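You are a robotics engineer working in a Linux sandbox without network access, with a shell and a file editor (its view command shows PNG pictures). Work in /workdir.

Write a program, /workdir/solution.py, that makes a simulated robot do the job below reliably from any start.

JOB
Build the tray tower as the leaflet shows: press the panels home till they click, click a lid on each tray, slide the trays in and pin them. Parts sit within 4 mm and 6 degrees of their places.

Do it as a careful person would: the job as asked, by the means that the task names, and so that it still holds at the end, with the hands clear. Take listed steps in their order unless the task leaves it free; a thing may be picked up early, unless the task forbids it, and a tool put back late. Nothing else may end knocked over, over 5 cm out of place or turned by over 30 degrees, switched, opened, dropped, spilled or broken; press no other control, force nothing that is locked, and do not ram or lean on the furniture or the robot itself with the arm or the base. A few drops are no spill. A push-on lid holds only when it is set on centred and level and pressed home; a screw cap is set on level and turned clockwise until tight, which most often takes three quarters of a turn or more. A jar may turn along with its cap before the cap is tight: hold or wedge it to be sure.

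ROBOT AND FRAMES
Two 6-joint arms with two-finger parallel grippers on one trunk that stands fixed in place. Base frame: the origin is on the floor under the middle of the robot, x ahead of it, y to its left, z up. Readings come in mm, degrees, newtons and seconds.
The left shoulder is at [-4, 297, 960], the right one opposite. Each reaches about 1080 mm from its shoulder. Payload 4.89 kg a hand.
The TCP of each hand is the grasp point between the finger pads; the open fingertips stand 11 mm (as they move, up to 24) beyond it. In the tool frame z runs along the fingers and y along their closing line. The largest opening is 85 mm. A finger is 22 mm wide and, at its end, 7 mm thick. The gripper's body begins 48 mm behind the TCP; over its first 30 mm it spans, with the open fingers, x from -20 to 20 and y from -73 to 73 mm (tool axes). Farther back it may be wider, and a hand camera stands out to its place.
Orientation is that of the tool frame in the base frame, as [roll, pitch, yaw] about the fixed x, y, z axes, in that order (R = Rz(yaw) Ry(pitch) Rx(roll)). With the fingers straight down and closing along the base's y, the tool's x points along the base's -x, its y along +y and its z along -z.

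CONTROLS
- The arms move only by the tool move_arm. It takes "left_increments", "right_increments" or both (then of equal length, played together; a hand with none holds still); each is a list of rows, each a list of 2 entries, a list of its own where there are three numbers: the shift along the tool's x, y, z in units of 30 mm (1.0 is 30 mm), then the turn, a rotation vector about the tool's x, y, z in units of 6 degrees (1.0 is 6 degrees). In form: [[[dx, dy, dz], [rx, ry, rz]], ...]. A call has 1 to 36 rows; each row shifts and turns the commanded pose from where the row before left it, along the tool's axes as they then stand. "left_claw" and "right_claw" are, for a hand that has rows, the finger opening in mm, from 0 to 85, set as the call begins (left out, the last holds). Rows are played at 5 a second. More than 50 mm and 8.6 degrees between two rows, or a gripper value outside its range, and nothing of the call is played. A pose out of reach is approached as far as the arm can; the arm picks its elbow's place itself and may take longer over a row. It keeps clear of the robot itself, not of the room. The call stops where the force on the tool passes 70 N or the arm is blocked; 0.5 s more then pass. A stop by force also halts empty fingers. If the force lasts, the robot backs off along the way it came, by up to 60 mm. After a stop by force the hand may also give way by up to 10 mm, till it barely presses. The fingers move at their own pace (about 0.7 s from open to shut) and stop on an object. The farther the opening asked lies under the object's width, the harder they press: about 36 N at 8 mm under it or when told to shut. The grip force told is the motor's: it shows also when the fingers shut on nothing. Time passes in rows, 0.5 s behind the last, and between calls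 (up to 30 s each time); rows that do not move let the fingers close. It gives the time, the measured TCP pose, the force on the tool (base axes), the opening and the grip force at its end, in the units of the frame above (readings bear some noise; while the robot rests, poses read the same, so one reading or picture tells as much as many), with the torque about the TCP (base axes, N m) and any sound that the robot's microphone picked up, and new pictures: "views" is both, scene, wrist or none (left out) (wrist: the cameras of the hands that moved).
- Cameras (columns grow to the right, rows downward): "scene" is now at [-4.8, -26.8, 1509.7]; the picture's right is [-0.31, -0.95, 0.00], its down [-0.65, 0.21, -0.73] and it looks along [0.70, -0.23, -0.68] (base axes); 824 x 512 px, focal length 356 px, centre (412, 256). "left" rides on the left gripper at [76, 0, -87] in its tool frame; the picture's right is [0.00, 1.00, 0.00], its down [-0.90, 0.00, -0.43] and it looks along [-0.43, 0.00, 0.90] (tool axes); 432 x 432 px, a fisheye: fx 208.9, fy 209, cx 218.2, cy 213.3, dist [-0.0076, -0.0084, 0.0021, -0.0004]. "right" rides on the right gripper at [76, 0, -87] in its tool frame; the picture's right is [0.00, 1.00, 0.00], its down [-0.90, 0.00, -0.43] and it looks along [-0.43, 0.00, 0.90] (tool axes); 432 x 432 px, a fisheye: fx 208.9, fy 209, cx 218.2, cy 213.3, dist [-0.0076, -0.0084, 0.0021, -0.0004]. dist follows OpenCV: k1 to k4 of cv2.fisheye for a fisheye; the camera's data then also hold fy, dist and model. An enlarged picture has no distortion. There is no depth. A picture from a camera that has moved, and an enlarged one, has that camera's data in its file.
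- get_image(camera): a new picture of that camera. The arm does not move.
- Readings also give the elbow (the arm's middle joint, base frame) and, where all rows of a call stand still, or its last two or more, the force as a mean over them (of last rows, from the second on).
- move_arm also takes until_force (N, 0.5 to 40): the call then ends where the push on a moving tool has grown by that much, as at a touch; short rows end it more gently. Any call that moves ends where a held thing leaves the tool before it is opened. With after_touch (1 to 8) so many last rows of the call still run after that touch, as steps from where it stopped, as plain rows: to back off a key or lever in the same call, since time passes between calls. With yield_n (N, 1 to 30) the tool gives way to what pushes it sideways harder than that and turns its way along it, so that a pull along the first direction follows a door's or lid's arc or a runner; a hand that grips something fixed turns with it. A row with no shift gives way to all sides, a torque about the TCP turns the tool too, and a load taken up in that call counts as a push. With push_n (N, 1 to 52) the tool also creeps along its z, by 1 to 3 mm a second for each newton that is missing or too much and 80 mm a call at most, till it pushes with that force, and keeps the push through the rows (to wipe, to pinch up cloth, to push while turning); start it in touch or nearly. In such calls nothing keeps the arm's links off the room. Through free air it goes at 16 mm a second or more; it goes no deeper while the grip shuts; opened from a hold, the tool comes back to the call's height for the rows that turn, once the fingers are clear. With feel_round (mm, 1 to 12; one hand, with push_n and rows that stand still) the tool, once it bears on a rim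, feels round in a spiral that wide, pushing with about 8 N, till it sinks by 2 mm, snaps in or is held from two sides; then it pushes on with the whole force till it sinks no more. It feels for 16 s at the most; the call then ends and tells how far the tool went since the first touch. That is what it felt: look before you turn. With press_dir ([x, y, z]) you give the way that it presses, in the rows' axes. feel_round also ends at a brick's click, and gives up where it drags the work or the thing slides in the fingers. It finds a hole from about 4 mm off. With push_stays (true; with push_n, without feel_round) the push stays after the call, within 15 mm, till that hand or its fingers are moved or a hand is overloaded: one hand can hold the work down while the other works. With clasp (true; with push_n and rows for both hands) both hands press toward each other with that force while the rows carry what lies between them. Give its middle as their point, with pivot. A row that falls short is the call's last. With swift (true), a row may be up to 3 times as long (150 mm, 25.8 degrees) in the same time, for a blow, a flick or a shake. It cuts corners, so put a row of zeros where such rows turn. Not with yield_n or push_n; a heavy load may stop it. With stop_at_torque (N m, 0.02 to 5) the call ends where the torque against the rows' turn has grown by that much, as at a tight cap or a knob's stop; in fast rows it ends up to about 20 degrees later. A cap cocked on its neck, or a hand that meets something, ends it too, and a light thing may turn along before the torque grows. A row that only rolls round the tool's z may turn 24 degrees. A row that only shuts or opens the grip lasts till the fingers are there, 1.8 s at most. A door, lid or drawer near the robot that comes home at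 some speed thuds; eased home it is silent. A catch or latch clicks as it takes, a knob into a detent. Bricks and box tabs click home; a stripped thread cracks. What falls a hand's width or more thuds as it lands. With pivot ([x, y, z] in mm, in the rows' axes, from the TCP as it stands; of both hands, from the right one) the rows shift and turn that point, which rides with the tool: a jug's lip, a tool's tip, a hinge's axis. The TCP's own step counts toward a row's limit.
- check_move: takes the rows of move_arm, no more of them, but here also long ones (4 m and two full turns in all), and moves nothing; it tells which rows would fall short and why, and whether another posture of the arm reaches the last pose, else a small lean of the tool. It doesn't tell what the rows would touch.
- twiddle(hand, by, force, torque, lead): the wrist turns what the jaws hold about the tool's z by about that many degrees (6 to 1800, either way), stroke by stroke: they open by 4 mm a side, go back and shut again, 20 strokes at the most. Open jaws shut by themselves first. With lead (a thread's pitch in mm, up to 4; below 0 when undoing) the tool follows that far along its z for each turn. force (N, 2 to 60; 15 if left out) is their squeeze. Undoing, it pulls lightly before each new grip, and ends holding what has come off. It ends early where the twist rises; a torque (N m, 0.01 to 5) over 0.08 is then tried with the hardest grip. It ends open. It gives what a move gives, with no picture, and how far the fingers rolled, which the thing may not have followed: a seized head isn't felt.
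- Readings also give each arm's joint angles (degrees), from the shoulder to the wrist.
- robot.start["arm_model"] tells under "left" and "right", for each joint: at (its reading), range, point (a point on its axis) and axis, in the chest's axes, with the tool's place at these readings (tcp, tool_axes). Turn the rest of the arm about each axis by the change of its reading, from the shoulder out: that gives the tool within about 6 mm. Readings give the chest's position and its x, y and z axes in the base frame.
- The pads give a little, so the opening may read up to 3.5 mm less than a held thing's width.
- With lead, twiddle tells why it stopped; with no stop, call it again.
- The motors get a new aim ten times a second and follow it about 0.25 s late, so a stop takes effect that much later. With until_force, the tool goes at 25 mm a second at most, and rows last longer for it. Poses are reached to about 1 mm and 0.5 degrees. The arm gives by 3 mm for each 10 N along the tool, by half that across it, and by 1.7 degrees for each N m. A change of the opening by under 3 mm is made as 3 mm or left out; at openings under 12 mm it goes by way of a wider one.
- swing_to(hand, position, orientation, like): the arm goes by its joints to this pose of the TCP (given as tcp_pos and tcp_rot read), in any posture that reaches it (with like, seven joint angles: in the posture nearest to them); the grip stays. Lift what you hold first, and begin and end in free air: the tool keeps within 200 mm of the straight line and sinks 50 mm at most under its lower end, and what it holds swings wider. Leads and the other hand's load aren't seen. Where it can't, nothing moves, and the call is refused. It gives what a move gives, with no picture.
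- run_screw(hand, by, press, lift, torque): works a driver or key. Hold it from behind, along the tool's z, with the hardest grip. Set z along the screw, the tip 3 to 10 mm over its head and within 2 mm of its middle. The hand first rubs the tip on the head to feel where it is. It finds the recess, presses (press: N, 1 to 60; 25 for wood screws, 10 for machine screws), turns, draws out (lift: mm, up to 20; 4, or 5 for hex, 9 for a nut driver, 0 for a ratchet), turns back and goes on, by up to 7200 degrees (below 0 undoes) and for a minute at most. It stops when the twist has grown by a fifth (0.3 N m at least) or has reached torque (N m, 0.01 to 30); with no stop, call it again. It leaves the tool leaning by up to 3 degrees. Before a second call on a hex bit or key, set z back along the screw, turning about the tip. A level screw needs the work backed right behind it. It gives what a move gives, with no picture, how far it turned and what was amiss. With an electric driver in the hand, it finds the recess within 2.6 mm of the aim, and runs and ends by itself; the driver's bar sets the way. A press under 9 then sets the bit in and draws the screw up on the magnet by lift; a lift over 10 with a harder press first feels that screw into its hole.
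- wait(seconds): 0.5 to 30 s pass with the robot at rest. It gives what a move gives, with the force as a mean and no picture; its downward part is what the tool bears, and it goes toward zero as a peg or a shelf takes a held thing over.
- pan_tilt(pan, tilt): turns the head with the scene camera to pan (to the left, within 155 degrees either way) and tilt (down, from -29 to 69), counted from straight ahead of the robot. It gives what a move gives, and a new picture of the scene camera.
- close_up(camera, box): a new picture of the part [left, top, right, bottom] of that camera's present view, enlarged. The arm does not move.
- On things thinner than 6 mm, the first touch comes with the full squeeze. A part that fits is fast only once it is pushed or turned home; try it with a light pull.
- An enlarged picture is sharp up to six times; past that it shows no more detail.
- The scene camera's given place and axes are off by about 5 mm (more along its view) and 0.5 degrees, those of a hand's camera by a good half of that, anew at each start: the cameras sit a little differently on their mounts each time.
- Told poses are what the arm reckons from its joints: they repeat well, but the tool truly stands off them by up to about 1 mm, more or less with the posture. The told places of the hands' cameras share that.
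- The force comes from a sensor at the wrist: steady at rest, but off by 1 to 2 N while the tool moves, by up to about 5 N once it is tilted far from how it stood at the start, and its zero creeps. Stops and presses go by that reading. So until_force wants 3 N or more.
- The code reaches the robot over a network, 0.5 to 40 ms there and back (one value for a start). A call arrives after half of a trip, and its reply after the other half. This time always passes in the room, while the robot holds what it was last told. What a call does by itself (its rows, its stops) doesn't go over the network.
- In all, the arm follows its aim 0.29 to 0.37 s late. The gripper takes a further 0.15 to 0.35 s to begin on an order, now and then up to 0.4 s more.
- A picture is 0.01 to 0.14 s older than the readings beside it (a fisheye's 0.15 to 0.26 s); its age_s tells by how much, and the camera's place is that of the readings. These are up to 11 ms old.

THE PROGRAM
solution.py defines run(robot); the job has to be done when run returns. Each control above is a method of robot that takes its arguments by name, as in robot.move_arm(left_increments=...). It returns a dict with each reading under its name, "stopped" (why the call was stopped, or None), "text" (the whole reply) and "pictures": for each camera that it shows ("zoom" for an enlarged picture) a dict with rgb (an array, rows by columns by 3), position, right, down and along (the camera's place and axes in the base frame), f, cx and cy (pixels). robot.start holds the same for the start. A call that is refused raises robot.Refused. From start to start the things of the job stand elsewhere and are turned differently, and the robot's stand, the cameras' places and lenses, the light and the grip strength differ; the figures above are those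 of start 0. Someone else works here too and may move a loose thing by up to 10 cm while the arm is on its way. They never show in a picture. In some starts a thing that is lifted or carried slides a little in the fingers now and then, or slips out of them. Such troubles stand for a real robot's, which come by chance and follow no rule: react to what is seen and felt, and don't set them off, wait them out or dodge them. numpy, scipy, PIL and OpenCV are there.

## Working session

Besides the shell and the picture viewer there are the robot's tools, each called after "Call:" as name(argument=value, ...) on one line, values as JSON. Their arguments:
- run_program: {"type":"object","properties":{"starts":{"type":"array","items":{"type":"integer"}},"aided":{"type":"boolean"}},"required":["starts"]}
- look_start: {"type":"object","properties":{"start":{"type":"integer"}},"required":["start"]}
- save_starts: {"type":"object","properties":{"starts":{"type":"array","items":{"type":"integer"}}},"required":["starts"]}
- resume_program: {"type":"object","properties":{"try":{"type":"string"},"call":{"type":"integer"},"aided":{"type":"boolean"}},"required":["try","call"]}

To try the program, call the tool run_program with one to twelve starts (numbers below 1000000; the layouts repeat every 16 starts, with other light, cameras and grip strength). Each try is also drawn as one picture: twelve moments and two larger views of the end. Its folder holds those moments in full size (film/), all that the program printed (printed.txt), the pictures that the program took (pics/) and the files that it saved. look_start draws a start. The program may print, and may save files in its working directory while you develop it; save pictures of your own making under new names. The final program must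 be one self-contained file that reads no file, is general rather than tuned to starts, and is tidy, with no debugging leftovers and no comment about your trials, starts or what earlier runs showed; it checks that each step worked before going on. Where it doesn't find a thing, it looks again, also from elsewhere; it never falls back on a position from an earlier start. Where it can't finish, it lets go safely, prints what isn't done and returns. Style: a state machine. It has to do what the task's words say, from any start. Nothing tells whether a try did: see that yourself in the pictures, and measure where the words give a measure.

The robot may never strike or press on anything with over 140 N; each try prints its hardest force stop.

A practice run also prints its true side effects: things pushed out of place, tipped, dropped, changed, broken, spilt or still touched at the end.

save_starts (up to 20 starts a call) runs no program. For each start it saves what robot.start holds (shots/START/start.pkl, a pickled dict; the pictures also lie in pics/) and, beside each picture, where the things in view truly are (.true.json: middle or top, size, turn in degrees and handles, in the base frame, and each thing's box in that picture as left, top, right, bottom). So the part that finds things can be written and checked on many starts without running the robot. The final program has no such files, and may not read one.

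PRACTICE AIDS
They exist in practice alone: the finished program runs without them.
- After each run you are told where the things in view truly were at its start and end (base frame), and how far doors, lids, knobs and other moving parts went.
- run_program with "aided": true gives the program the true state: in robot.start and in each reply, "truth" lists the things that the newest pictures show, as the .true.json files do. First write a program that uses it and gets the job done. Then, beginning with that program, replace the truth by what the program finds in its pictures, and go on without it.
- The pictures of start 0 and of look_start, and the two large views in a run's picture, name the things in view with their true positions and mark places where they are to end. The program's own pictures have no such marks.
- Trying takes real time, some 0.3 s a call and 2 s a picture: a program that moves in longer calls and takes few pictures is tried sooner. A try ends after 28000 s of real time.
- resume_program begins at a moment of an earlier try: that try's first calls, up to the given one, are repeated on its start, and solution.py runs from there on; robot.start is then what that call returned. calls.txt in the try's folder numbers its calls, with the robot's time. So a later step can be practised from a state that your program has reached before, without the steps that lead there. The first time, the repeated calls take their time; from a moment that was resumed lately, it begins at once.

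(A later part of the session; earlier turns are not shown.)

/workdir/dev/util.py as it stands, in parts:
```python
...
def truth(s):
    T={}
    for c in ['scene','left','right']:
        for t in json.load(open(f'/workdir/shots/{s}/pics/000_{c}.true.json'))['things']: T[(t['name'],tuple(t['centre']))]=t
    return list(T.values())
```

```bash
cd /workdir && cat dev/x3.py dev/e3.py dev/util.py dev/show.py dev/mont.py dev/rect.py tab.py; cat runs/006_start2/printed.txt
```

```text
import pickle
np.set_printoptions(precision=2,suppress=True,linewidth=200)
def down(x,y,z,yaw=0,tilt=0): return shift(x,y,z)@pointing(yaw,tilt)
class Lab:
    def __init__(s,robot):
        s.link=Link(robot); s.room=Room(); s.room.table=flat(489,-596,740,0)
        s.L,s.R=(Hand(h,s.link,s.room) for h in HANDS); s.L.other,s.R.other=s.R,s.L
        s.t={}
        def add(n,sh,T,par=None):
            t=Thing(n,SHAPES[sh]); t.put(T,par); s.room.things.append(t); s.t[n]=t; return t
        add('base','base',flat(773,-150,740,-83)); rk=add('rack','rack',flat(785,77,740,-76))
        for n in PANELS: add(n,n,IN_RACK[n],rk)
        add('top','top',flat(633,22,740,93)@shift(y=-4.25)); b=add('block','block',flat(576,125,740,-109)); add('pin','pin',shift(z=5),b)
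        for n,p in dict(green=(601,-421,-89),yellow=(574,-188,65),red=(609,-510,-91),blue=(585,-344,-84)).items(): add(n,n,flat(p[0],p[1],740,p[2])@shift(y=15))
        for i,p in enumerate([(753,-429,8),(822,-302,-106),(885,-514,180),(874,-405,108)]): add(f'lid{i}','lid',flat(p[0],p[1],740,p[2]))
        s.room.keep_out.append(Box((0,400),(-215,215),(-100,0),flat(945,-82,740,-2)@turn('y',-53)))
    def say(s,h,tag=''):
        r=s.link.reading; n=h.name
        ex=' | '.join(l for l in r['text'].split('\n') if not l.startswith(('left','right','clock','chest','head','stops so')))
        print(f"{tag} t={r['clock']:.1f} p",h.place[:3,3],'e',h.place[:3,3]-h.aim[:3,3],to_twist(h.place@inv(h.aim))[3:],'F',h.force,r[n+'_ft_torque'],'gap',r[n+'_finger_gap'],r[n+'_gripper_force'],ex)
    def zoom(s,name,h,P):
        if h=='scene':
            d=s.link.picture('scene',Picture(s.link.robot.start['pictures']['scene']),P); p=Picture(d); d=dict(d)
        else:
            v=h.view(); d=dict(s.link.picture(h.name,v,P)); p=Picture(d,h.correction,v.boxes); d.update(T=h.place,gap=h.gap,E=h.correction)
        d['things']={n:t.place for n,t in s.t.items()}
        pickle.dump(d,open(f'z_{name}.pkl','wb')); return p
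    def view(s,name,h,t,yaw,pitch,dist,off=15):
        P=apply(t.place,t.shape.centre); T=pointing(yaw,pitch+off-25.5); C=T@CAMERA
        T[:3,3]=P-(C@turn('x',off))[:3,2]*dist-C[:3,3]
        h.travel(T); return s.zoom(name,h,apply(t.place,t.shape.wire))
    def calibrate(s,h,views):
        obs=[];B=s.t['base'].place
        for i,v in enumerate(views):
            try: p=s.view(f'cal{h.name}{i}',h,s.t['base'],*v)
            except Setback as e: print(v,e); continue
            f=Fit(SHAPES['base'],B,[p],(10,10,5,1,1,5),s.room.boxes([s.t['base']],3)); obs.append((p.told,inv(p.told)@f.place@shift(z=18)))
        def res(x):
            E=from_twist(x[:6]); Bx=B@flat(x[6],x[7],x[8]+18,x[9])
            return np.r_[np.hstack([to_twist(inv(Bx)@A@E@C)/[.3,.3,.3,.15,.15,.1] for A,C in obs]),x[:6]/[3,3,3,.3,.3,.3],x[8]/1]
        r=least_squares(res,np.zeros(10)); print('cal',h.name,r.x,np.abs(r.fun[:6*len(obs)].reshape(-1,6)*[.3,.3,.3,.15,.15,.1]).max(0))
        h.correction=from_twist(r.x[:6]); s.t['base'].put(B@flat(*r.x[6:]))
    def fit(s,t,pics,play,frame=None,tag='',alone=False):
        f=Fit([(t.shape,EYE)] if alone else t.members(),t.place,pics,play,s.room.boxes([t] if alone else t.family(),1),frame)
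        fr=t.place if frame is None else frame
        print(tag,t.name,to_twist(inv(fr)@f.place@inv(t.place)@fr),f'q={f.quality:.2f} n={f.count} e={f.error:.2f}',f.spread); return f
    def press(s,h,D,zs,way=(0,0,1)):
        n=s.link.clicks
        for z in zs:
            h.play(line(h.aim,shift(*(z*np.array(way)))@D,2),still=2,free=False); s.say(h,f'z{z}')
            if s.link.clicks>n or np.linalg.norm(h.force)>52: break
def run(robot):
    s=Lab(robot); h=s.R; base=s.t['base']
    s.L.travel(down(420,590,1150))
    s.calibrate(h,[(10,10,240),(10,40,240),(70,30,240),(-45,30,240),(-90,10,240)])
    for n,yaw,lean in (('back',104,10),('purple',14,10),('teal',14,20)):
        t=s.t[n]
        p1=s.view(n+'_a',h,t,50,40,300)
        def G(): return shift(*apply(t.place,(0,0,PANEL_HEIGHT-20)))@pointing(yaw+wrap(heading(t.place)+76-heading(IN_RACK[n])),lean)@shift(z=-24)
        h.travel(shift(z=60)@G(),gap=30); p2=s.zoom(n+'_b',h,apply(t.place,t.shape.wire))
        t.put(s.fit(t,[p1,p2],(5,5,1,.5,.5,2)).place); g=G()
        h.play(line(h.aim,g,20)); s.say(h,'at'); h.play([],gap=0); s.say(h,'grip'); t.put(inv(h.place)@t.place,h); h.load=t
        h.play(line(h.aim,shift(z=25)@g,5),still=3); s.say(h,'lift')
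        p=s.zoom(n+'_held',h,apply(t.place,t.shape.wire)); s.fit(t,[p],(3,.5,3,.5,3,.5),h.place,'held')
        D=base.place@IN_TOWER[n]@inv(t.offset)
        h.travel(shift(z=20)@D); s.say(h,'over'); p=s.zoom(n+'_over',h,np.r_[apply(base.place,base.shape.wire),apply(t.place,t.shape.wire)])
        s.fit(t,[p],(3,.5,3,.5,3,.5),h.place,'held'); s.fit(base,[p],(3,3,.3,.1,.1,1),tag='over')
        s.zoom(n+'_side','scene',np.r_[apply(base.place,base.shape.wire),apply(t.place,t.shape.wire)])
        s.press(h,D,(12,9,6,3,1,-1,-3,-5,-7,-9,-11,-13))
        for z in (0,3,0): h.play([shift(z=z)@D],still=3,free=False); s.say(h,f'rest{z}')
        h.play([],gap=25); h.load=None; t.put(IN_TOWER[n],base); h.play(line(h.aim,shift(z=50)@D,20))
        p=s.zoom(n+'_in',h,apply(base.place,base.wire())); s.fit(base,[p],(3,3,.3,.1,.1,1),tag='after'); s.fit(t,[p],(1,1,3,1,1,1))
import sys,time,pickle,json,glob; sys.path.insert(0,'/workdir/dev')
from S import *; import S
from xlib import tcp, down
from rect import loadp, rect; from mont import mont; from show import overlay
from PIL import Image, ImageDraw
np.set_printoptions(precision=2,suppress=True,linewidth=170)
def start(s): return pickle.load(open(f'/workdir/shots/{s}/start.pkl','rb'))
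def truth(s):
    T={}
    for c in ['scene','left','right']:
        for t in json.load(open(f'/workdir/shots/{s}/pics/000_{c}.true.json'))['things']: T[(t['name'],tuple(t['centre']))]=t
    return list(T.values())
import numpy as np, cv2
from PIL import Image
def overlay(S,fit,pic=None,zoom=2,gamma=.7,crop=None):
    pic=pic or fit.pictures[0]
    im=(255*(pic.rgb/255)**gamma).astype('uint8'); im=cv2.resize(im,None,fx=zoom,fy=zoom,interpolation=cv2.INTER_CUBIC)
    keep=fit.pictures; fit.pictures=[pic]; allp=[]
    for t in fit.traces(2):
        o,c=t.offsets()
        for p,n,a,b,ol in zip(t.pixels,t.normal,o,c,t.outline):
            col=((0,255,0) if ol else (0,200,255)) if abs(a)<1.2 and b>.5 else (255,0,0)
            q=(p+.5)*zoom-.5; allp.append(q)
            cv2.circle(im,(int(q[0]*16),int(q[1]*16)),14,col,-1,cv2.LINE_AA,4)
    fit.pictures=keep
    if crop and allp:
        c=(np.min(allp,0)+np.max(allp,0))/2; x,y=[int(max(0,v-crop/2)) for v in c]; im=im[y:y+crop,x:x+crop]
    return Image.fromarray(np.ascontiguousarray(im))
import sys,pickle,numpy as np
from PIL import Image, ImageDraw
def load(f):
    if f.endswith('.pkl'): return Image.fromarray(pickle.load(open(f,'rb'))['rgb'])
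    return Image.open(f).convert('RGB')
def mont(files,out,cols=3,scale=1.0,gamma=1.0):
    ims=[load(f) if isinstance(f,str) else f for f in files]
    ims=[i.resize((int(i.width*scale),int(i.height*scale)),Image.LANCZOS) for i in ims]
    w=max(i.width for i in ims);h=max(i.height for i in ims)
    W=Image.new('RGB',(w*min(cols,len(ims)),h*((len(ims)+cols-1)//cols)))
    for k,i in enumerate(ims):
        if gamma!=1: i=Image.fromarray((255*(np.array(i)/255.)**gamma).astype('uint8'))
        W.paste(i,((k%cols)*w,(k//cols)*h))
        if isinstance(files[k],str): ImageDraw.Draw(W).text(((k%cols)*w+3,(k//cols)*h+3),files[k].split('/')[-1],fill=(255,255,0))
    W.save(out)
if __name__=='__main__':
    mont(sys.argv[4:],'m0.png',int(sys.argv[1]),float(sys.argv[2]),float(sys.argv[3]))
import numpy as np, cv2, pickle, sys, json
sys.path.insert(0,'/workdir/dev')
from xlib import *
from PIL import Image, ImageDraw
def loadp(f):
    if f.endswith('.pkl'): return pickle.load(open(f,'rb'))
    p=json.load(open(f[:-4]+'.json')); p['rgb']=np.array(Image.open(f).convert('RGB'))
    for k in('position','right','down','along'): p[k]=np.array(p[k],float)
    return p
def proj(p,P):
    v=(np.asarray(P)-p['position'])@np.array([p['right'],p['down'],p['along']]).T
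    if p.get('model')=='fisheye':
        r=np.hypot(v[...,0],v[...,1]); th=np.arctan2(r,v[...,2]); k=p['dist']
        td=th*(1+k[0]*th**2+k[1]*th**4+k[2]*th**6+k[3]*th**8)
        return np.stack([p['cx']+p['f']*td*v[...,0]/r,p['cy']+p['fy']*td*v[...,1]/r],-1)
    z=np.maximum(v[...,2],1e-3)
    return np.stack([p['cx']+p['f']*v[...,0]/z,p['cy']+p['f']*v[...,1]/z],-1)
def rect(p,T,xr,yr,s,grid=10,gamma=.7,off=0.5):
    xs=np.arange(xr[0],xr[1],1/s);ys=np.arange(yr[1],yr[0],-1/s)
    X,Y=np.meshgrid(xs,ys); P=X[...,None]*T[:3,0]+Y[...,None]*T[:3,1]+T[:3,3]
    u=(proj(p,P)-off).astype('f4')
    im=cv2.remap(p['rgb'],u[...,0],u[...,1],cv2.INTER_CUBIC)
    im=Image.fromarray((255*(im/255.)**gamma).astype('uint8'))
    d=ImageDraw.Draw(im,'RGBA')
    if grid:
        for x in np.arange(np.ceil(xr[0]/grid)*grid,xr[1],grid):
            d.line([((x-xr[0])*s,0),((x-xr[0])*s,im.height)],fill=(0,255,255,70)); d.text(((x-xr[0])*s+2,2),f'{x:.0f}',fill=(255,255,0))
        for y in np.arange(np.ceil(yr[0]/grid)*grid,yr[1],grid):
            d.line([(0,(yr[1]-y)*s),(im.width,(yr[1]-y)*s)],fill=(0,255,255,70)); d.text((2,(yr[1]-y)*s),f'{y:.0f}',fill=(255,255,0))
    return im
import json,pickle,glob
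for s in range(16):
    T={}
    for c in ['scene','left','right']:
        for t in json.load(open(f'shots/{s}/pics/000_{c}.true.json'))['things']:
            T[(t['name'],tuple(t['centre']))]=t
    d=pickle.load(open(f'shots/{s}/start.pkl','rb'))
    print(s,'L',d['left_tcp_pos'],'R',d['right_tcp_pos'],d['head pan, tilt'], 'f',d['pictures']['scene']['f'],d['pictures']['left']['f'],d['pictures']['right']['f'])
    ab={'tower base':'base','panel rack':'rack','tower top':'top','locking pin':'pin','tray lid':'lid','tower back':'back'}
    print('   ','; '.join(f"{ab.get(k[0],k[0].split()[0])} {t['centre'][0]:.0f},{t['centre'][1]:.0f},{t['yaw']:.0f}" for k,t in sorted(T.items()) if k[0] not in('pin block',)), 'z',[t['foot_top_z'][0] for k,t in T.items() if k[0]=='tower base'])
cal right [ 1.05  0.29  0.16 -0.01 -0.01  0.07  0.76 -0.23 -0.29 -0.33] [0.31 0.27 0.4  0.14 0.24 0.12]
 back [ 0.37 -0.25 -2.13 -0.   -0.    0.17] q=0.81 n=389 e=0.41 [0.09 0.08 0.11 0.05 0.04 0.09]
at t=33.7 p [786.4  73.1 892.6] e [-0.02  0.22 -0.3 ] [-0.11 -0.18  0.23] F [-0.9 -0.4  0.3] [0.04, -0.14, -0.02] gap 30.4 0.2 
grip t=34.9 p [786.4  73.1 892.6] e [-0.02  0.17 -0.23] [-0.08 -0.14  0.17] F [-0.9 -0.5 -0.1] [0.04, -0.11, -0.03] gap 6.1 39.3 
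lift t=37.3 p [786.7  72.7 917.8] e [ 0.2  -0.08 -0.15] [-0.04  0.14  0.2 ] F [-0.4  0.2 -0.5] [-0.04, -0.04, -0.02] gap 6.1 39.5 
held back [-0.22 -0.11 -1.21  0.18 -0.35 -0.03] q=0.88 n=128 e=0.49 [0.47 0.14 0.86 0.09 0.22 0.32]
over t=42.8 p [ 830.6 -148.3  913.2] e [-0.27 -0.31 -0.55] [-0.   -0.   -0.08] F [-1.  -0.2  0. ] [-0.01, -0.13, -0.03] gap 6.1 39.7 
held back [-0.91 -0.51  0.42 -0.6  -0.23  0.09] q=0.24 n=125 e=0.43 [0.79 0.19 1.2  0.22 1.36 0.4 ]
over base [ 0.2   0.42  0.34 -0.02 -0.01  0.01] q=1.00 n=361 e=0.26 [0.07 0.08 0.15 0.09 0.08 0.06]
z12 t=44.8 p [ 830.8 -148.3  905.8] e [-0.17 -0.42 -0.14] [ 0.1   0.01 -0.11] F [-0.6 -0.4  0.1] [0.02, -0.1, -0.02] gap 6.1 39.6 
z9 t=46.2 p [ 830.8 -148.5  902.4] e [-0.17 -0.62 -0.54] [ 0.1   0.01 -0.11] F [-0.6  0.1 -0.1] [-0.04, -0.09, -0.02] gap 6.1 39.5 
z6 t=47.6 p [ 831.  -148.2  899. ] e [ 0.03 -0.32 -0.94] [ 0.01 -0.1  -0.13] F [-0.5 -0.5 -0.1] [0.04, -0.18, -0.04] gap 6.1 39.4 
z3 t=49.0 p [ 831.1 -148.1  896.3] e [ 0.13 -0.22 -0.64] [ 0.1   0.01 -0.11] F [-0.4 -0.2  0. ] [0.0, -0.1, -0.03] gap 6.1 39.8 
z1 t=50.2 p [ 831.3 -148.3  894.2] e [ 0.33 -0.42 -0.74] [-0.   -0.   -0.11] F [-0.2 -0.5  0.1] [0.05, -0.05, -0.02] gap 6.1 39.6 
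z-1 t=51.5 p [ 831.4 -148.3  893.8] e [ 0.43 -0.42  0.86] [ 0.1   0.01 -0.11] F [-0.2  0.2  3.7] [-0.07, 0.01, -0.01] gap 6.1 39.8 
z-3 t=52.7 p [ 831.6 -148.3  893.8] e [ 0.63 -0.42  2.86] [ 0.1   0.01 -0.11] F [-0.5  0.   6. ] [-0.04, 0.01, 0.0] gap 6.1 39.8 
z-5 t=53.9 p [ 831.8 -148.3  893.5] e [ 0.83 -0.42  4.56] [ 0.1   0.01 -0.11] F [-1.4 -0.3  9.1] [-0.01, 0.05, -0.02] gap 6.1 39.6 
z-7 t=55.1 p [ 831.3 -148.2  892.9] e [ 0.33 -0.32  5.96] [-0.   -0.   -0.11] F [ 0.5 -0.6 11.7] [-0.04, 0.12, -0.03] gap 6.1 39.8 heard: snap
z-9 t=56.4 p [ 831.4 -148.3  892.9] e [ 0.43 -0.42  7.96] [ 0.1   0.01 -0.11] F [-2.6 -0.4 14.7] [-0.04, 0.14, -0.03] gap 6.1 40.0 
z-11 t=57.6 p [ 831.3 -148.3  892.8] e [ 0.33 -0.42  9.86] [ 0.11 -0.09 -0.13] F [-0.6 -0.8 18.4] [-0.01, 0.16, -0.03] gap 6.1 39.6 
z-13 t=58.8 p [ 831.5 -148.4  892.8] e [ 0.53 -0.52 11.86] [ 0.11 -0.09 -0.13] F [-3.9 -1.2 22. ] [0.03, 0.23, -0.02] gap 6.1 39.8 
rest0 t=60.3 p [ 830.7 -148.4  892.7] e [-0.27 -0.52 -1.24] [ 0.1   0.01 -0.11] F [ 0.3 -0.7  0.6] [0.07, -0.06, -0.02] gap 6.1 39.6 
rest3 t=61.7 p [ 830.8 -148.1  894.9] e [-0.17 -0.22 -2.04] [ 0.03 -0.3  -0.06] F [-0.4 -0.4 -3.6] [0.02, -0.26, -0.03] gap 6.1 39.2 
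rest0 t=63.1 p [ 831.3 -147.9  893. ] e [ 0.33 -0.02 -0.94] [ 0.08  0.11 -0.09] F [ 0.  -0.1 -1.1] [0.04, -0.06, -0.04] gap 6.1 39.7 
after base [-0.31 -0.09  0.16 -0.19 -0.01  0.04] q=0.75 n=541 e=0.37 [0.05 0.06 0.13 0.03 0.06 0.05]
 back [-0.57  0.05  0.2  -0.07  0.43  0.16] q=0.34 n=177 e=0.31 [0.27 0.92 1.5  0.44 0.11 0.21]
 purple [ 2.65  0.19 -1.33  0.18  0.02  0.51] q=0.74 n=527 e=0.50 [0.07 0.14 0.15 0.09 0.04 0.04]
at t=73.1 p [801.3  -7.  893.5] e [-0.09 -0.19 -0.23] [ 0.07  0.02 -0.22] F [ 0.2 -0.2  0.7] [-0.01, 0.04, 0.0] gap 30.1 0.2 
grip t=74.5 p [801.3  -7.  893.5] e [-0.07 -0.14 -0.17] [ 0.05  0.01 -0.17] F [ 0.3 -0.2  0.5] [0.0, 0.05, 0.01] gap 6.1 39.5 
lift t=76.9 p [801.1  -7.3 918.2] e [-0.24 -0.41 -0.45] [0.07 0.02 0.15] F [ 0.  -0.6 -1. ] [0.07, 0.01, -0.01] gap 6.1 39.5 
held purple [-0.7  -0.12  0.05 -0.1   0.08 -0.05] q=0.52 n=176 e=0.32 [0.2  0.13 0.32 0.07 0.1  0.21]
Traceback (most recent call last):
  File "solution.py", line 1001, in run
    h.travel(shift(z=20)@D); s.say(h,'over'); p=s.zoom(n+'_over',h,np.r_[apply(base.place,base.shape.wire),apply(t.place,t.shape.wire)])
    ~~~~~~~~^^^^^^^^^^^^^^^
  File "solution.py", line 883, in travel
    raise Setback(f"the {self.name} hand finds no clear way")
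<run_path>.Setback: the right hand finds no clear way
```

View /workdir/start0/pics/000_scene.png

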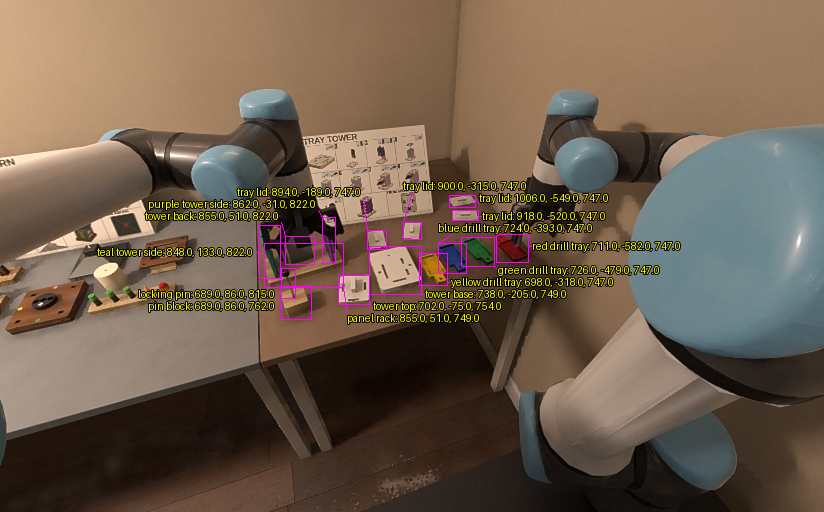

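```bash
cd /workdir && ls runs/004_start2 runs/006_start2 && python3 dev/mont.py 4 1.0 0.75 runs/004_start2/z_tray{0,1,2}.pkl runs/004_start2/z_lid{0,1,2}.pkl runs/004_start2/z_top{0,1}.pkl runs/004_start2/z_rack{0,1,2,3}.pkl && cp m0.png m1.png && python3 dev/mont.py 4 1.0 0.75 runs/006_start2/z_back*.pkl runs/006_start2/z_purple*.pkl runs/004_start2/z_pin0.pkl runs/004_start2/z_base1.pkl; python3 tab.py
```

```text
runs/004_start2:
calls.txt
film
film.png
pics
printed.txt
solution.py
z_base0.pkl
z_base1.pkl
z_base2.pkl
z_base3.pkl
z_hand0.pkl
z_hand1.pkl
z_hand2.pkl
z_lid0.pkl
z_lid1.pkl
z_lid2.pkl
z_pin0.pkl
z_rack0.pkl
z_rack1.pkl
z_rack2.pkl
z_rack3.pkl
z_top0.pkl
z_top1.pkl
z_tray0.pkl
z_tray1.pkl
z_tray2.pkl

runs/006_start2:
calls.txt
film
film.png
pics
printed.txt
solution.py
z_back_a.pkl
z_back_b.pkl
z_back_held.pkl
z_back_in.pkl
z_back_over.pkl
z_back_side.pkl
z_calright0.pkl
z_calright1.pkl
z_calright2.pkl
z_calright3.pkl
z_calright4.pkl
z_purple_a.pkl
z_purple_b.pkl
z_purple_held.pkl
0 L [560.3, 10.0, 1034.4] R [485.6, -465.8, 1001.6] [-18.3, 42.9] f 356.3 208.9 208.9
    blue 724,-393,-87; green 726,-479,-80; pin 689,86,-82; rack 855,51,-85; purple 862,-31,-85; red 711,-582,95; teal 848,133,-85; back 855,51,-85; base 738,-205,90; top 702,-75,76; lid 894,-189,-97; lid 900,-315,-114; lid 918,-520,163; lid 1006,-549,-2; yellow 698,-318,-88 z [740.0]
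1 L [315.5, 789.0, 1002.2] R [559.3, 33.3, 1061.9] [30.6, 45.8] f 422.2 208.9 208.9
    blue 698,286,-41; green 752,204,-53; pin 349,574,-17; rack 496,707,-53; purple 546,641,-53; red 786,77,-31; roof 233,986,-45; teal 447,773,-53; back 496,707,-53; base 639,518,-39; top 459,407,-49; lid 738,452,-38; lid 807,398,-49; lid 894,333,-29; lid 980,287,138; yellow 606,316,149 z [740.0]
2 L [545.0, 130.2, 998.8] R [411.2, -381.0, 1004.4] [-8.6, 46.3] f 313.8 208.9 208.9
    blue 585,-344,-84; green 601,-421,-89; pin 576,125,-109; rack 785,77,-76; purple 805,-3,-76; red 609,-510,-91; teal 764,157,-76; back 785,77,-76; base 773,-150,-83; top 633,22,93; lid 753,-429,8; lid 822,-302,-106; lid 874,-405,108; lid 885,-514,-180; yellow 574,-188,65 z [740.0]
3 L [468.1, -76.5, 1037.0] R [408.2, -589.2, 982.3] [-25.6, 44.4] f 332.3 208.9 208.9
    blue 554,-700,-9; green 613,-580,-86; pin 689,-82,-62; purple 830,-227,-82; red 701,-729,-74; teal 808,-63,-82; back 819,-145,-82; base 748,-346,-84; top 582,-188,6; lid 691,-470,-79; lid 830,-553,-69; lid 832,-461,-85; lid 842,-681,-60; yellow 583,-417,-15 z [740.0]
4 L [641.0, 89.5, 999.6] R [465.4, -409.0, 997.0] [-15.7, 44.4] f 392.8 208.9 208.9
    blue 616,-405,-98; green 667,-485,-90; pin 656,82,-71; rack 820,18,-79; purple 835,-63,-79; red 595,-568,94; teal 805,99,-79; back 820,18,-79; base 748,-193,-82; top 654,-47,111; lid 742,-313,-87; lid 818,-567,-124; lid 864,-476,-92; lid 889,-401,-86; yellow 580,-274,76 z [740.0]
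5 L [552.8, 91.6, 1011.0] R [521.2, -419.5, 1031.4] [-11.3, 43.6] f 342.4 208.9 208.9
    blue 656,-374,-88; green 694,-458,-86; pin 611,64,-106; rack 881,59,-97; purple 871,-23,-97; red 692,-564,82; teal 891,141,-97; back 881,59,-97; base 797,-143,-90; top 638,-108,-151; lid 827,-354,-113; lid 868,-245,-89; lid 871,-497,-146; lid 986,-352,126; yellow 629,-237,83 z [740.0]
6 L [559.6, -25.3, 1028.7] R [548.6, -447.4, 1065.0] [-17.5, 44.3] f 311.2 208.9 208.9
    blue 678,-445,81; green 729,-536,-90; pin 690,30,-63; rack 864,-4,-93; purple 860,-86,-93; red 699,-637,-87; teal 867,79,-93; back 864,-4,-93; base 822,-223,-109; top 639,-96,-108; lid 795,-362,97; lid 815,-450,-86; lid 898,-532,-94; lid 913,-624,-105; yellow 638,-321,134 z [740.0]
7 L [642.3, 77.0, 997.9] R [415.0, -376.3, 999.9] [-12.3, 46.3] f 337.7 208.9 208.9
    blue 629,-363,90; green 670,-446,-91; pin 664,158,-103; rack 783,83,-86; purple 788,0,-86; red 563,-534,-92; teal 778,165,-86; back 783,83,-86; base 749,-136,-95; top 595,15,44; lid 811,-444,-94; lid 853,-265,-179; lid 908,-395,-2; lid 953,-532,90; yellow 684,-264,-70 z [740.0]
8 L [640.8, 89.0, 982.3] R [451.2, -408.0, 1072.7] [-13.9, 43.9] f 396.1 208.9 208.9
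    blue 638,-354,-90; green 656,-430,-89; pin 613,85,-88; rack 836,71,-89; purple 836,-11,-89; red 649,-530,61; teal 835,154,-89; back 836,71,-89; base 823,-122,87; top 629,-83,-164; lid 795,-359,-68; lid 801,-249,-80; lid 914,-417,-95; lid 976,-521,-30; yellow 618,-249,74 z [740.0]
9 L [556.3, 66.7, 1036.1] R [425.0, -365.3, 1086.4] [-9.6, 45.6] f 353.9 208.9 208.9
    blue 630,-341,-113; green 747,-448,-89; pin 611,106,-107; rack 792,30,-103; purple 773,-51,-103; red 605,-446,-105; teal 811,110,-103; back 792,30,-103; base 819,-205,19; top 593,-28,-23; lid 573,-165,90; lid 826,-351,-88; lid 864,-540,-174; lid 954,-541,3; yellow 678,-215,8 z [740.0]
10 L [559.9, 33.3, 1066.7] R [405.9, -385.7, 1066.7] [-11.5, 45.8] f 340.7 208.9 208.9
    blue 654,-331,4; green 684,-442,-91; pin 670,142,-66; rack 814,75,-102; purple 796,-6,-102; red 590,-538,-119; teal 832,155,-102; back 814,75,-102; base 814,-170,7; top 590,10,-100; lid 654,-122,153; lid 748,-334,-78; lid 868,-392,-14; lid 884,-502,-102; yellow 567,-221,96 z [740.0]
11 L [554.6, 80.9, 1057.7] R [490.2, -457.5, 984.0] [-15.6, 44.0] f 313.2 208.9 208.9
    blue 684,-406,9; green 675,-535,-104; pin 624,49,-52; rack 816,-2,-77; purple 835,-83,-77; red 720,-654,64; teal 797,78,-77; back 816,-2,-77; base 773,-217,-75; top 603,-102,-158; lid 575,-301,85; lid 824,-524,-86; lid 878,-429,-91; lid 968,-532,8; yellow 852,-349,101 z [740.0]
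12 L [644.8, 47.3, 986.8] R [431.9, -357.0, 1066.7] [-11.8, 44.4] f 307.1 208.9 208.9
    blue 767,-334,-85; green 754,-422,-92; pin 701,119,-76; rack 850,97,-82; purple 862,15,-82; red 795,-514,-75; teal 839,179,-82; back 850,97,-82; base 786,-127,-76; top 626,-30,-86; lid 635,-412,170; lid 899,-257,-106; lid 912,-359,-10; lid 990,-505,2; yellow 679,-255,90 z [740.0]
13 L [473.5, -29.8, 1013.2] R [542.3, -566.9, 1032.3] [-27.4, 45.7] f 316.8 208.9 208.9
    blue 660,-445,-92; green 601,-532,95; pin 644,31,-85; rack 817,-55,-90; purple 816,-137,-90; red 635,-628,77; teal 817,28,-90; back 817,-55,-90; base 717,-252,-93; top 639,-79,113; lid 569,-344,33; lid 811,-491,-111; lid 812,-591,-64; lid 843,-396,-89; yellow 697,-362,-93 z [740.0]
14 L [559.9, 24.9, 1088.5] R [437.2, -350.8, 1052.1] [-19.4, 46.8] f 309.9 208.9 208.9
    blue 615,-402,105; green 584,-503,-86; pin 650,102,-54; rack 799,43,-81; purple 812,-38,-81; red 626,-579,-89; teal 786,125,-81; back 799,43,-81; base 693,-191,-100; top 625,-21,-78; lid 769,-583,-76; lid 771,-397,-79; lid 809,-488,-81; lid 845,-309,-92; yellow 667,-315,-90 z [740.0]
15 L [434.2, 479.5, 1036.0] R [560.7, 23.8, 1034.2] [30.4, 45.3] f 340.6 208.9 208.9
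    blue 1038,433,50; green 815,270,-45; pin 392,578,-79; rack 552,750,-30; purple 624,710,-30; red 818,146,142; teal 480,791,-30; back 552,750,-30; base 693,564,-42; top 498,499,113; lid 599,422,-5; lid 774,451,-55; lid 873,413,-62; lid 940,271,-18; yellow 674,319,-1 z [740.0]
```

View /workdir/m1.png

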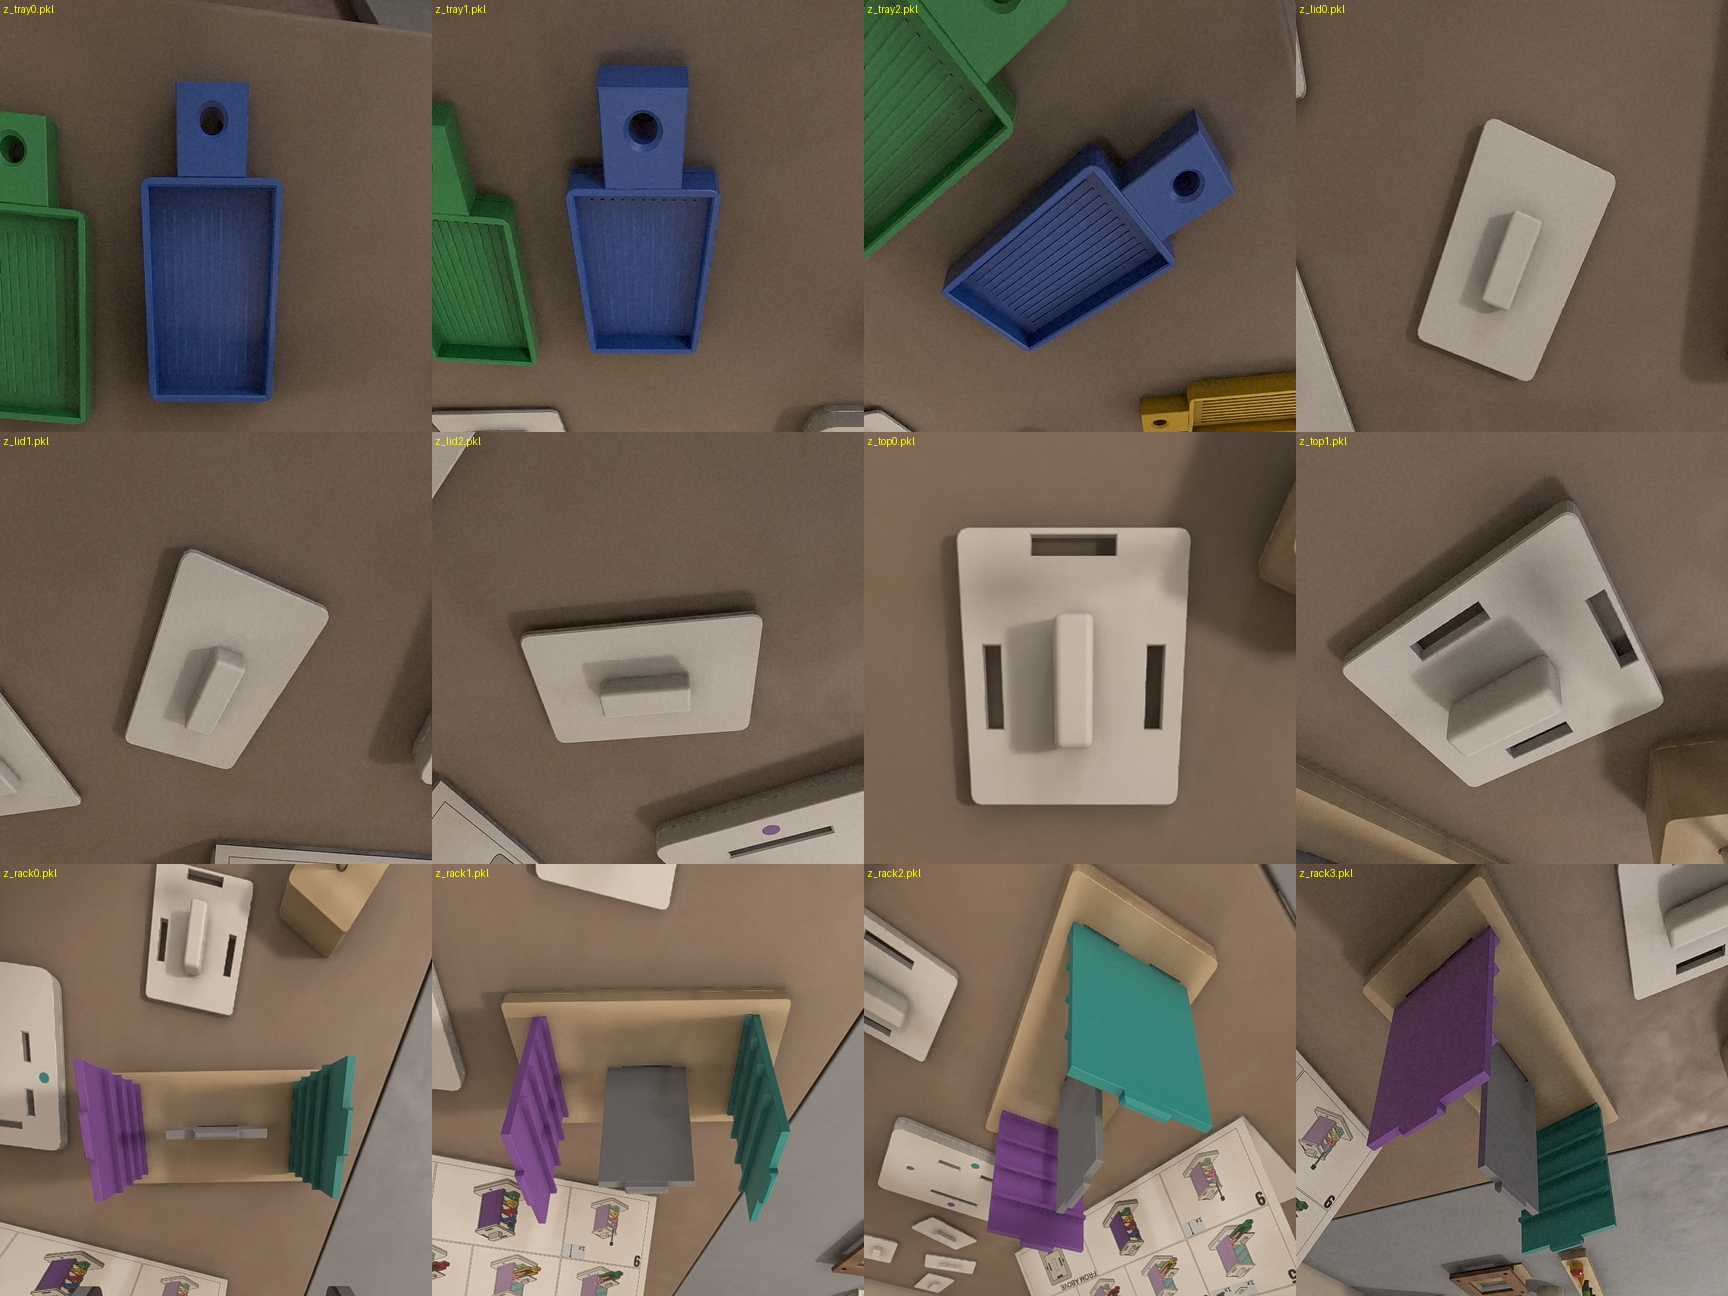

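View /workdir/m0.png

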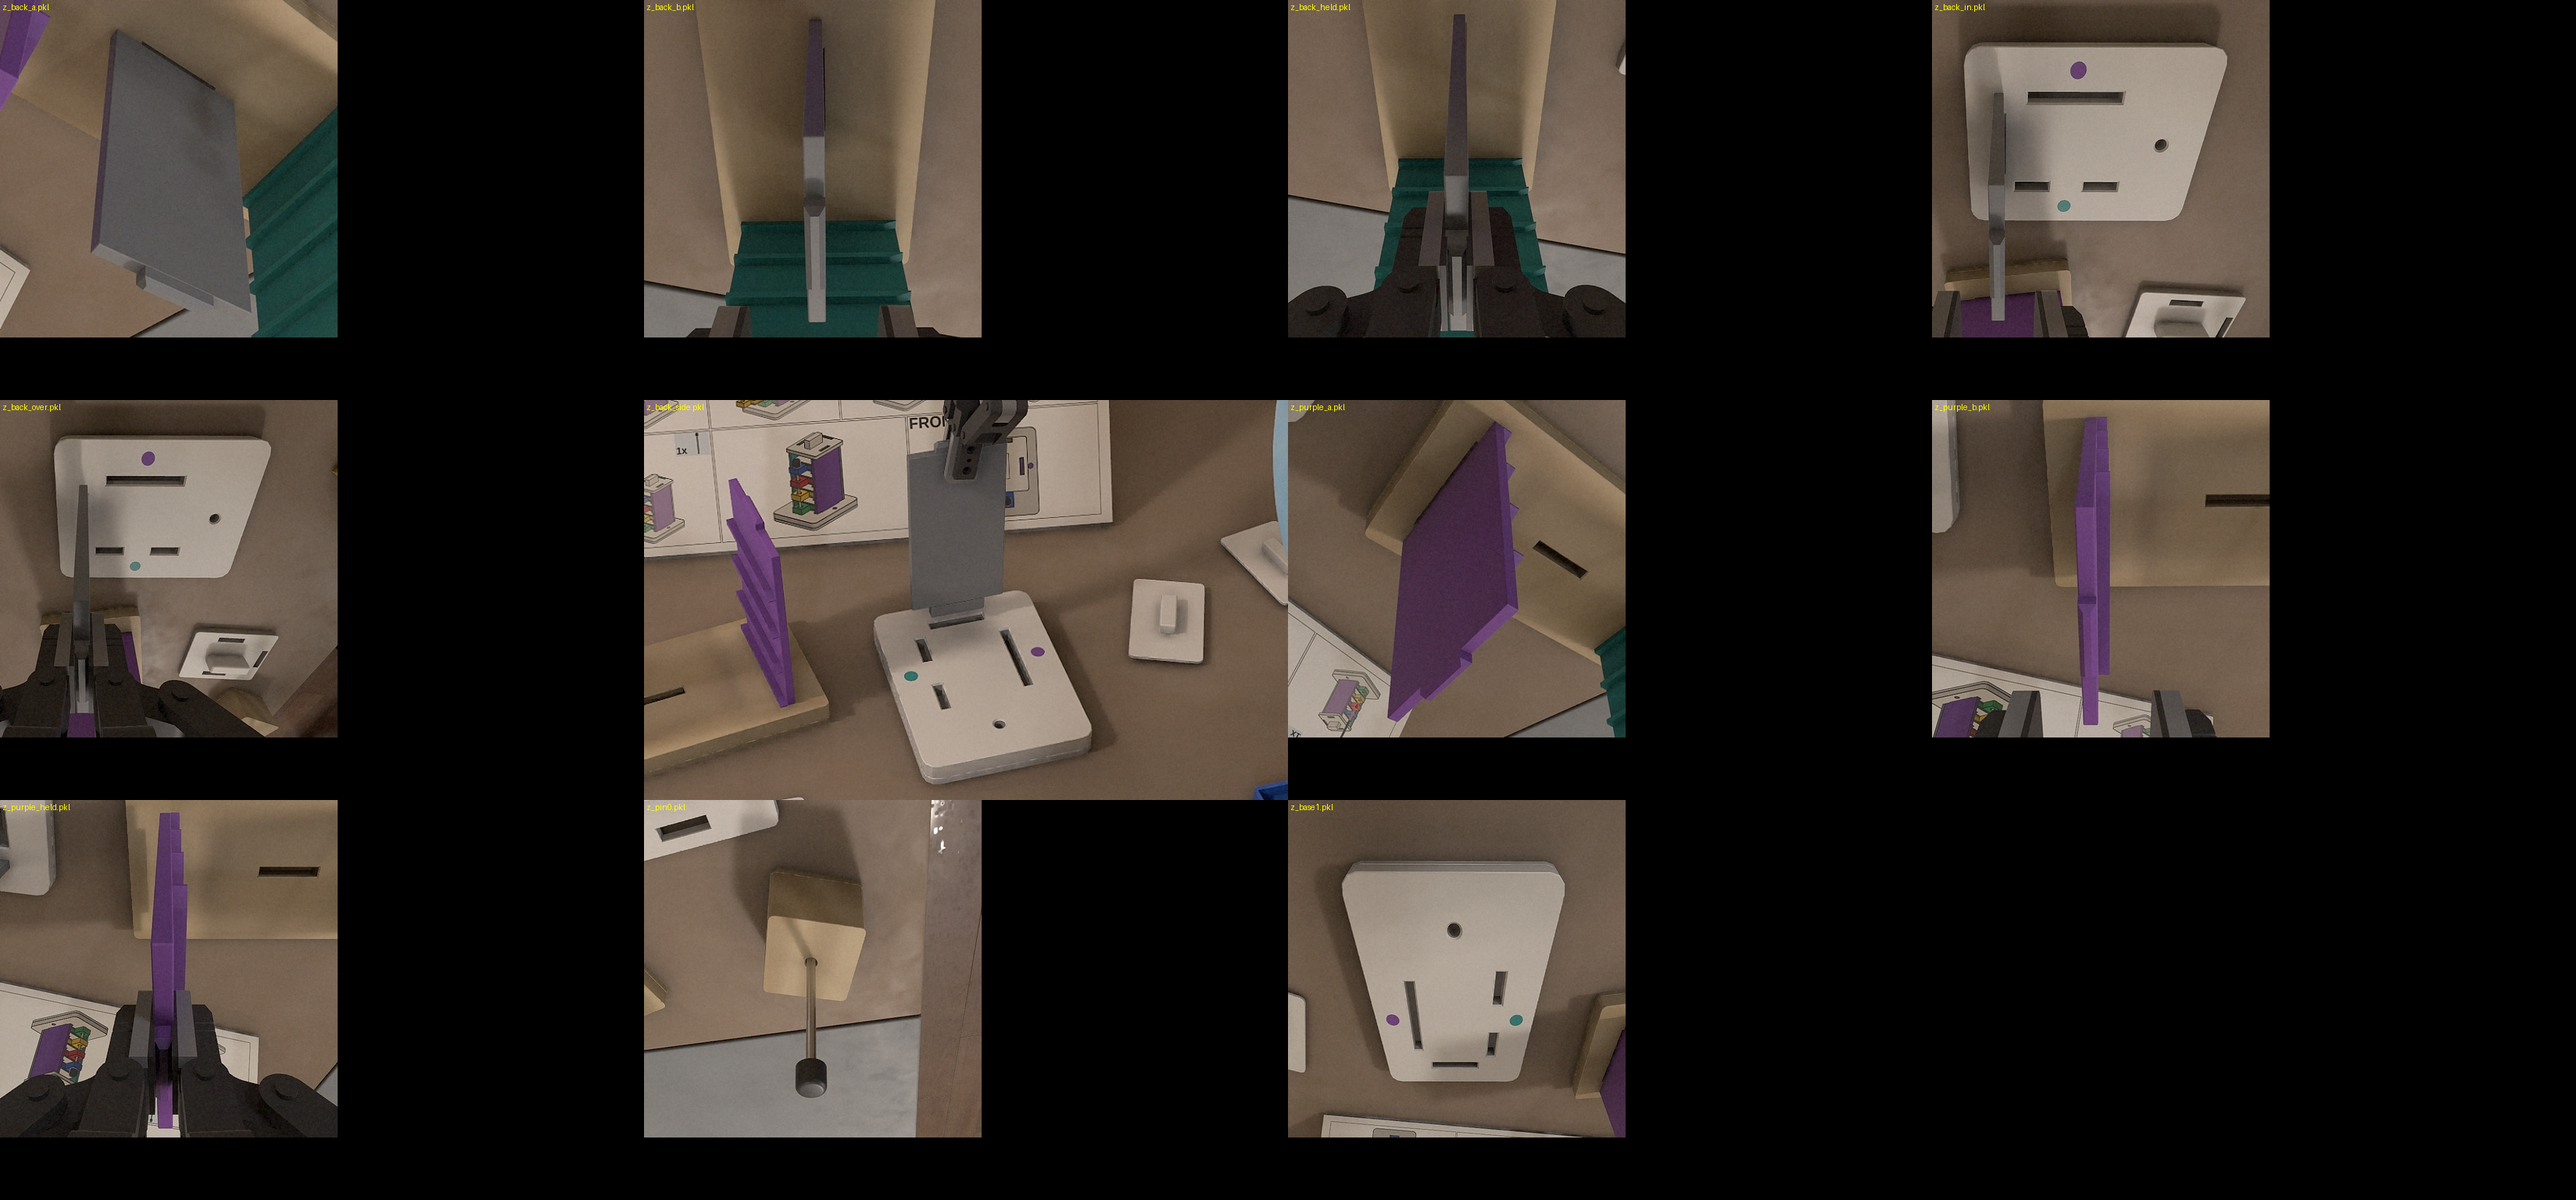

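```bash
cd /workdir && python3 - <<'E'
import sys; sys.path.insert(0,'dev')
from util import *
for t in truth(2): print({k:v for k,v in t.items() if k not in('box',)})
E
```

```text
{'name': 'tower base', 'centre': [773.0, -150.0, 749.0], 'size': [120.0, 160.0, 18.0], 'yaw': -83.0, 'tilt': 0, 'foot_top_z': [740.0, 758.0]}
{'name': 'green drill tray', 'centre': [601.0, -421.0, 747.0], 'size': [54.0, 118.0, 14.0], 'yaw': -89.0, 'tilt': 0, 'foot_top_z': [740.0, 754.0]}
{'name': 'yellow drill tray', 'centre': [574.0, -188.0, 747.0], 'size': [54.0, 118.0, 14.0], 'yaw': 65.0, 'tilt': 0, 'foot_top_z': [740.0, 754.0]}
{'name': 'red drill tray', 'centre': [609.0, -510.0, 747.0], 'size': [54.0, 118.0, 14.0], 'yaw': -91.0, 'tilt': 0, 'foot_top_z': [740.0, 754.0]}
{'name': 'blue drill tray', 'centre': [585.0, -344.0, 747.0], 'size': [54.0, 118.0, 14.0], 'yaw': -84.0, 'tilt': 0, 'foot_top_z': [740.0, 754.0]}
{'name': 'locking pin', 'centre': [576.0, 125.0, 815.0], 'size': [18.0, 18.0, 140.0], 'yaw': -109.0, 'tilt': 0, 'foot_top_z': [745.0, 885.0]}
{'name': 'teal tower side', 'centre': [764.0, 157.0, 822.0], 'size': [11.0, 90.0, 151.0], 'yaw': -76.0, 'tilt': 0, 'foot_top_z': [747.0, 897.0]}
{'name': 'tower back', 'centre': [785.0, 77.0, 822.0], 'size': [68.0, 6.0, 151.0], 'yaw': -76.0, 'tilt': 0, 'foot_top_z': [747.0, 897.0]}
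{'name': 'purple tower side', 'centre': [805.0, -3.0, 822.0], 'size': [11.0, 90.0, 151.0], 'yaw': -76.0, 'tilt': 0, 'foot_top_z': [747.0, 897.0]}
{'name': 'tower top', 'centre': [633.0, 22.0, 754.0], 'size': [83.0, 99.0, 28.0], 'yaw': 93.0, 'tilt': 0, 'foot_top_z': [740.0, 768.0]}
{'name': 'tray lid', 'centre': [753.0, -429.0, 747.0], 'size': [54.0, 88.0, 15.0], 'yaw': 8.0, 'tilt': 0, 'foot_top_z': [740.0, 755.0]}
{'name': 'tray lid', 'centre': [822.0, -302.0, 747.0], 'size': [54.0, 88.0, 15.0], 'yaw': -106.0, 'tilt': 0, 'foot_top_z': [740.0, 755.0]}
{'name': 'tray lid', 'centre': [885.0, -514.0, 747.0], 'size': [54.0, 88.0, 15.0], 'yaw': -180.0, 'tilt': 0, 'foot_top_z': [740.0, 755.0]}
{'name': 'tray lid', 'centre': [874.0, -405.0, 747.0], 'size': [54.0, 88.0, 15.0], 'yaw': 108.0, 'tilt': 0, 'foot_top_z': [740.0, 755.0]}
{'name': 'pin block', 'centre': [576.0, 125.0, 762.0], 'size': [60.0, 60.0, 45.0], 'yaw': -109.0, 'tilt': 0, 'foot_top_z': [740.0, 785.0]}
{'name': 'panel rack', 'centre': [785.0, 77.0, 749.0], 'size': [220.0, 110.0, 18.0], 'yaw': -76.0, 'tilt': 0, 'foot_top_z': [740.0, 758.0]}
```

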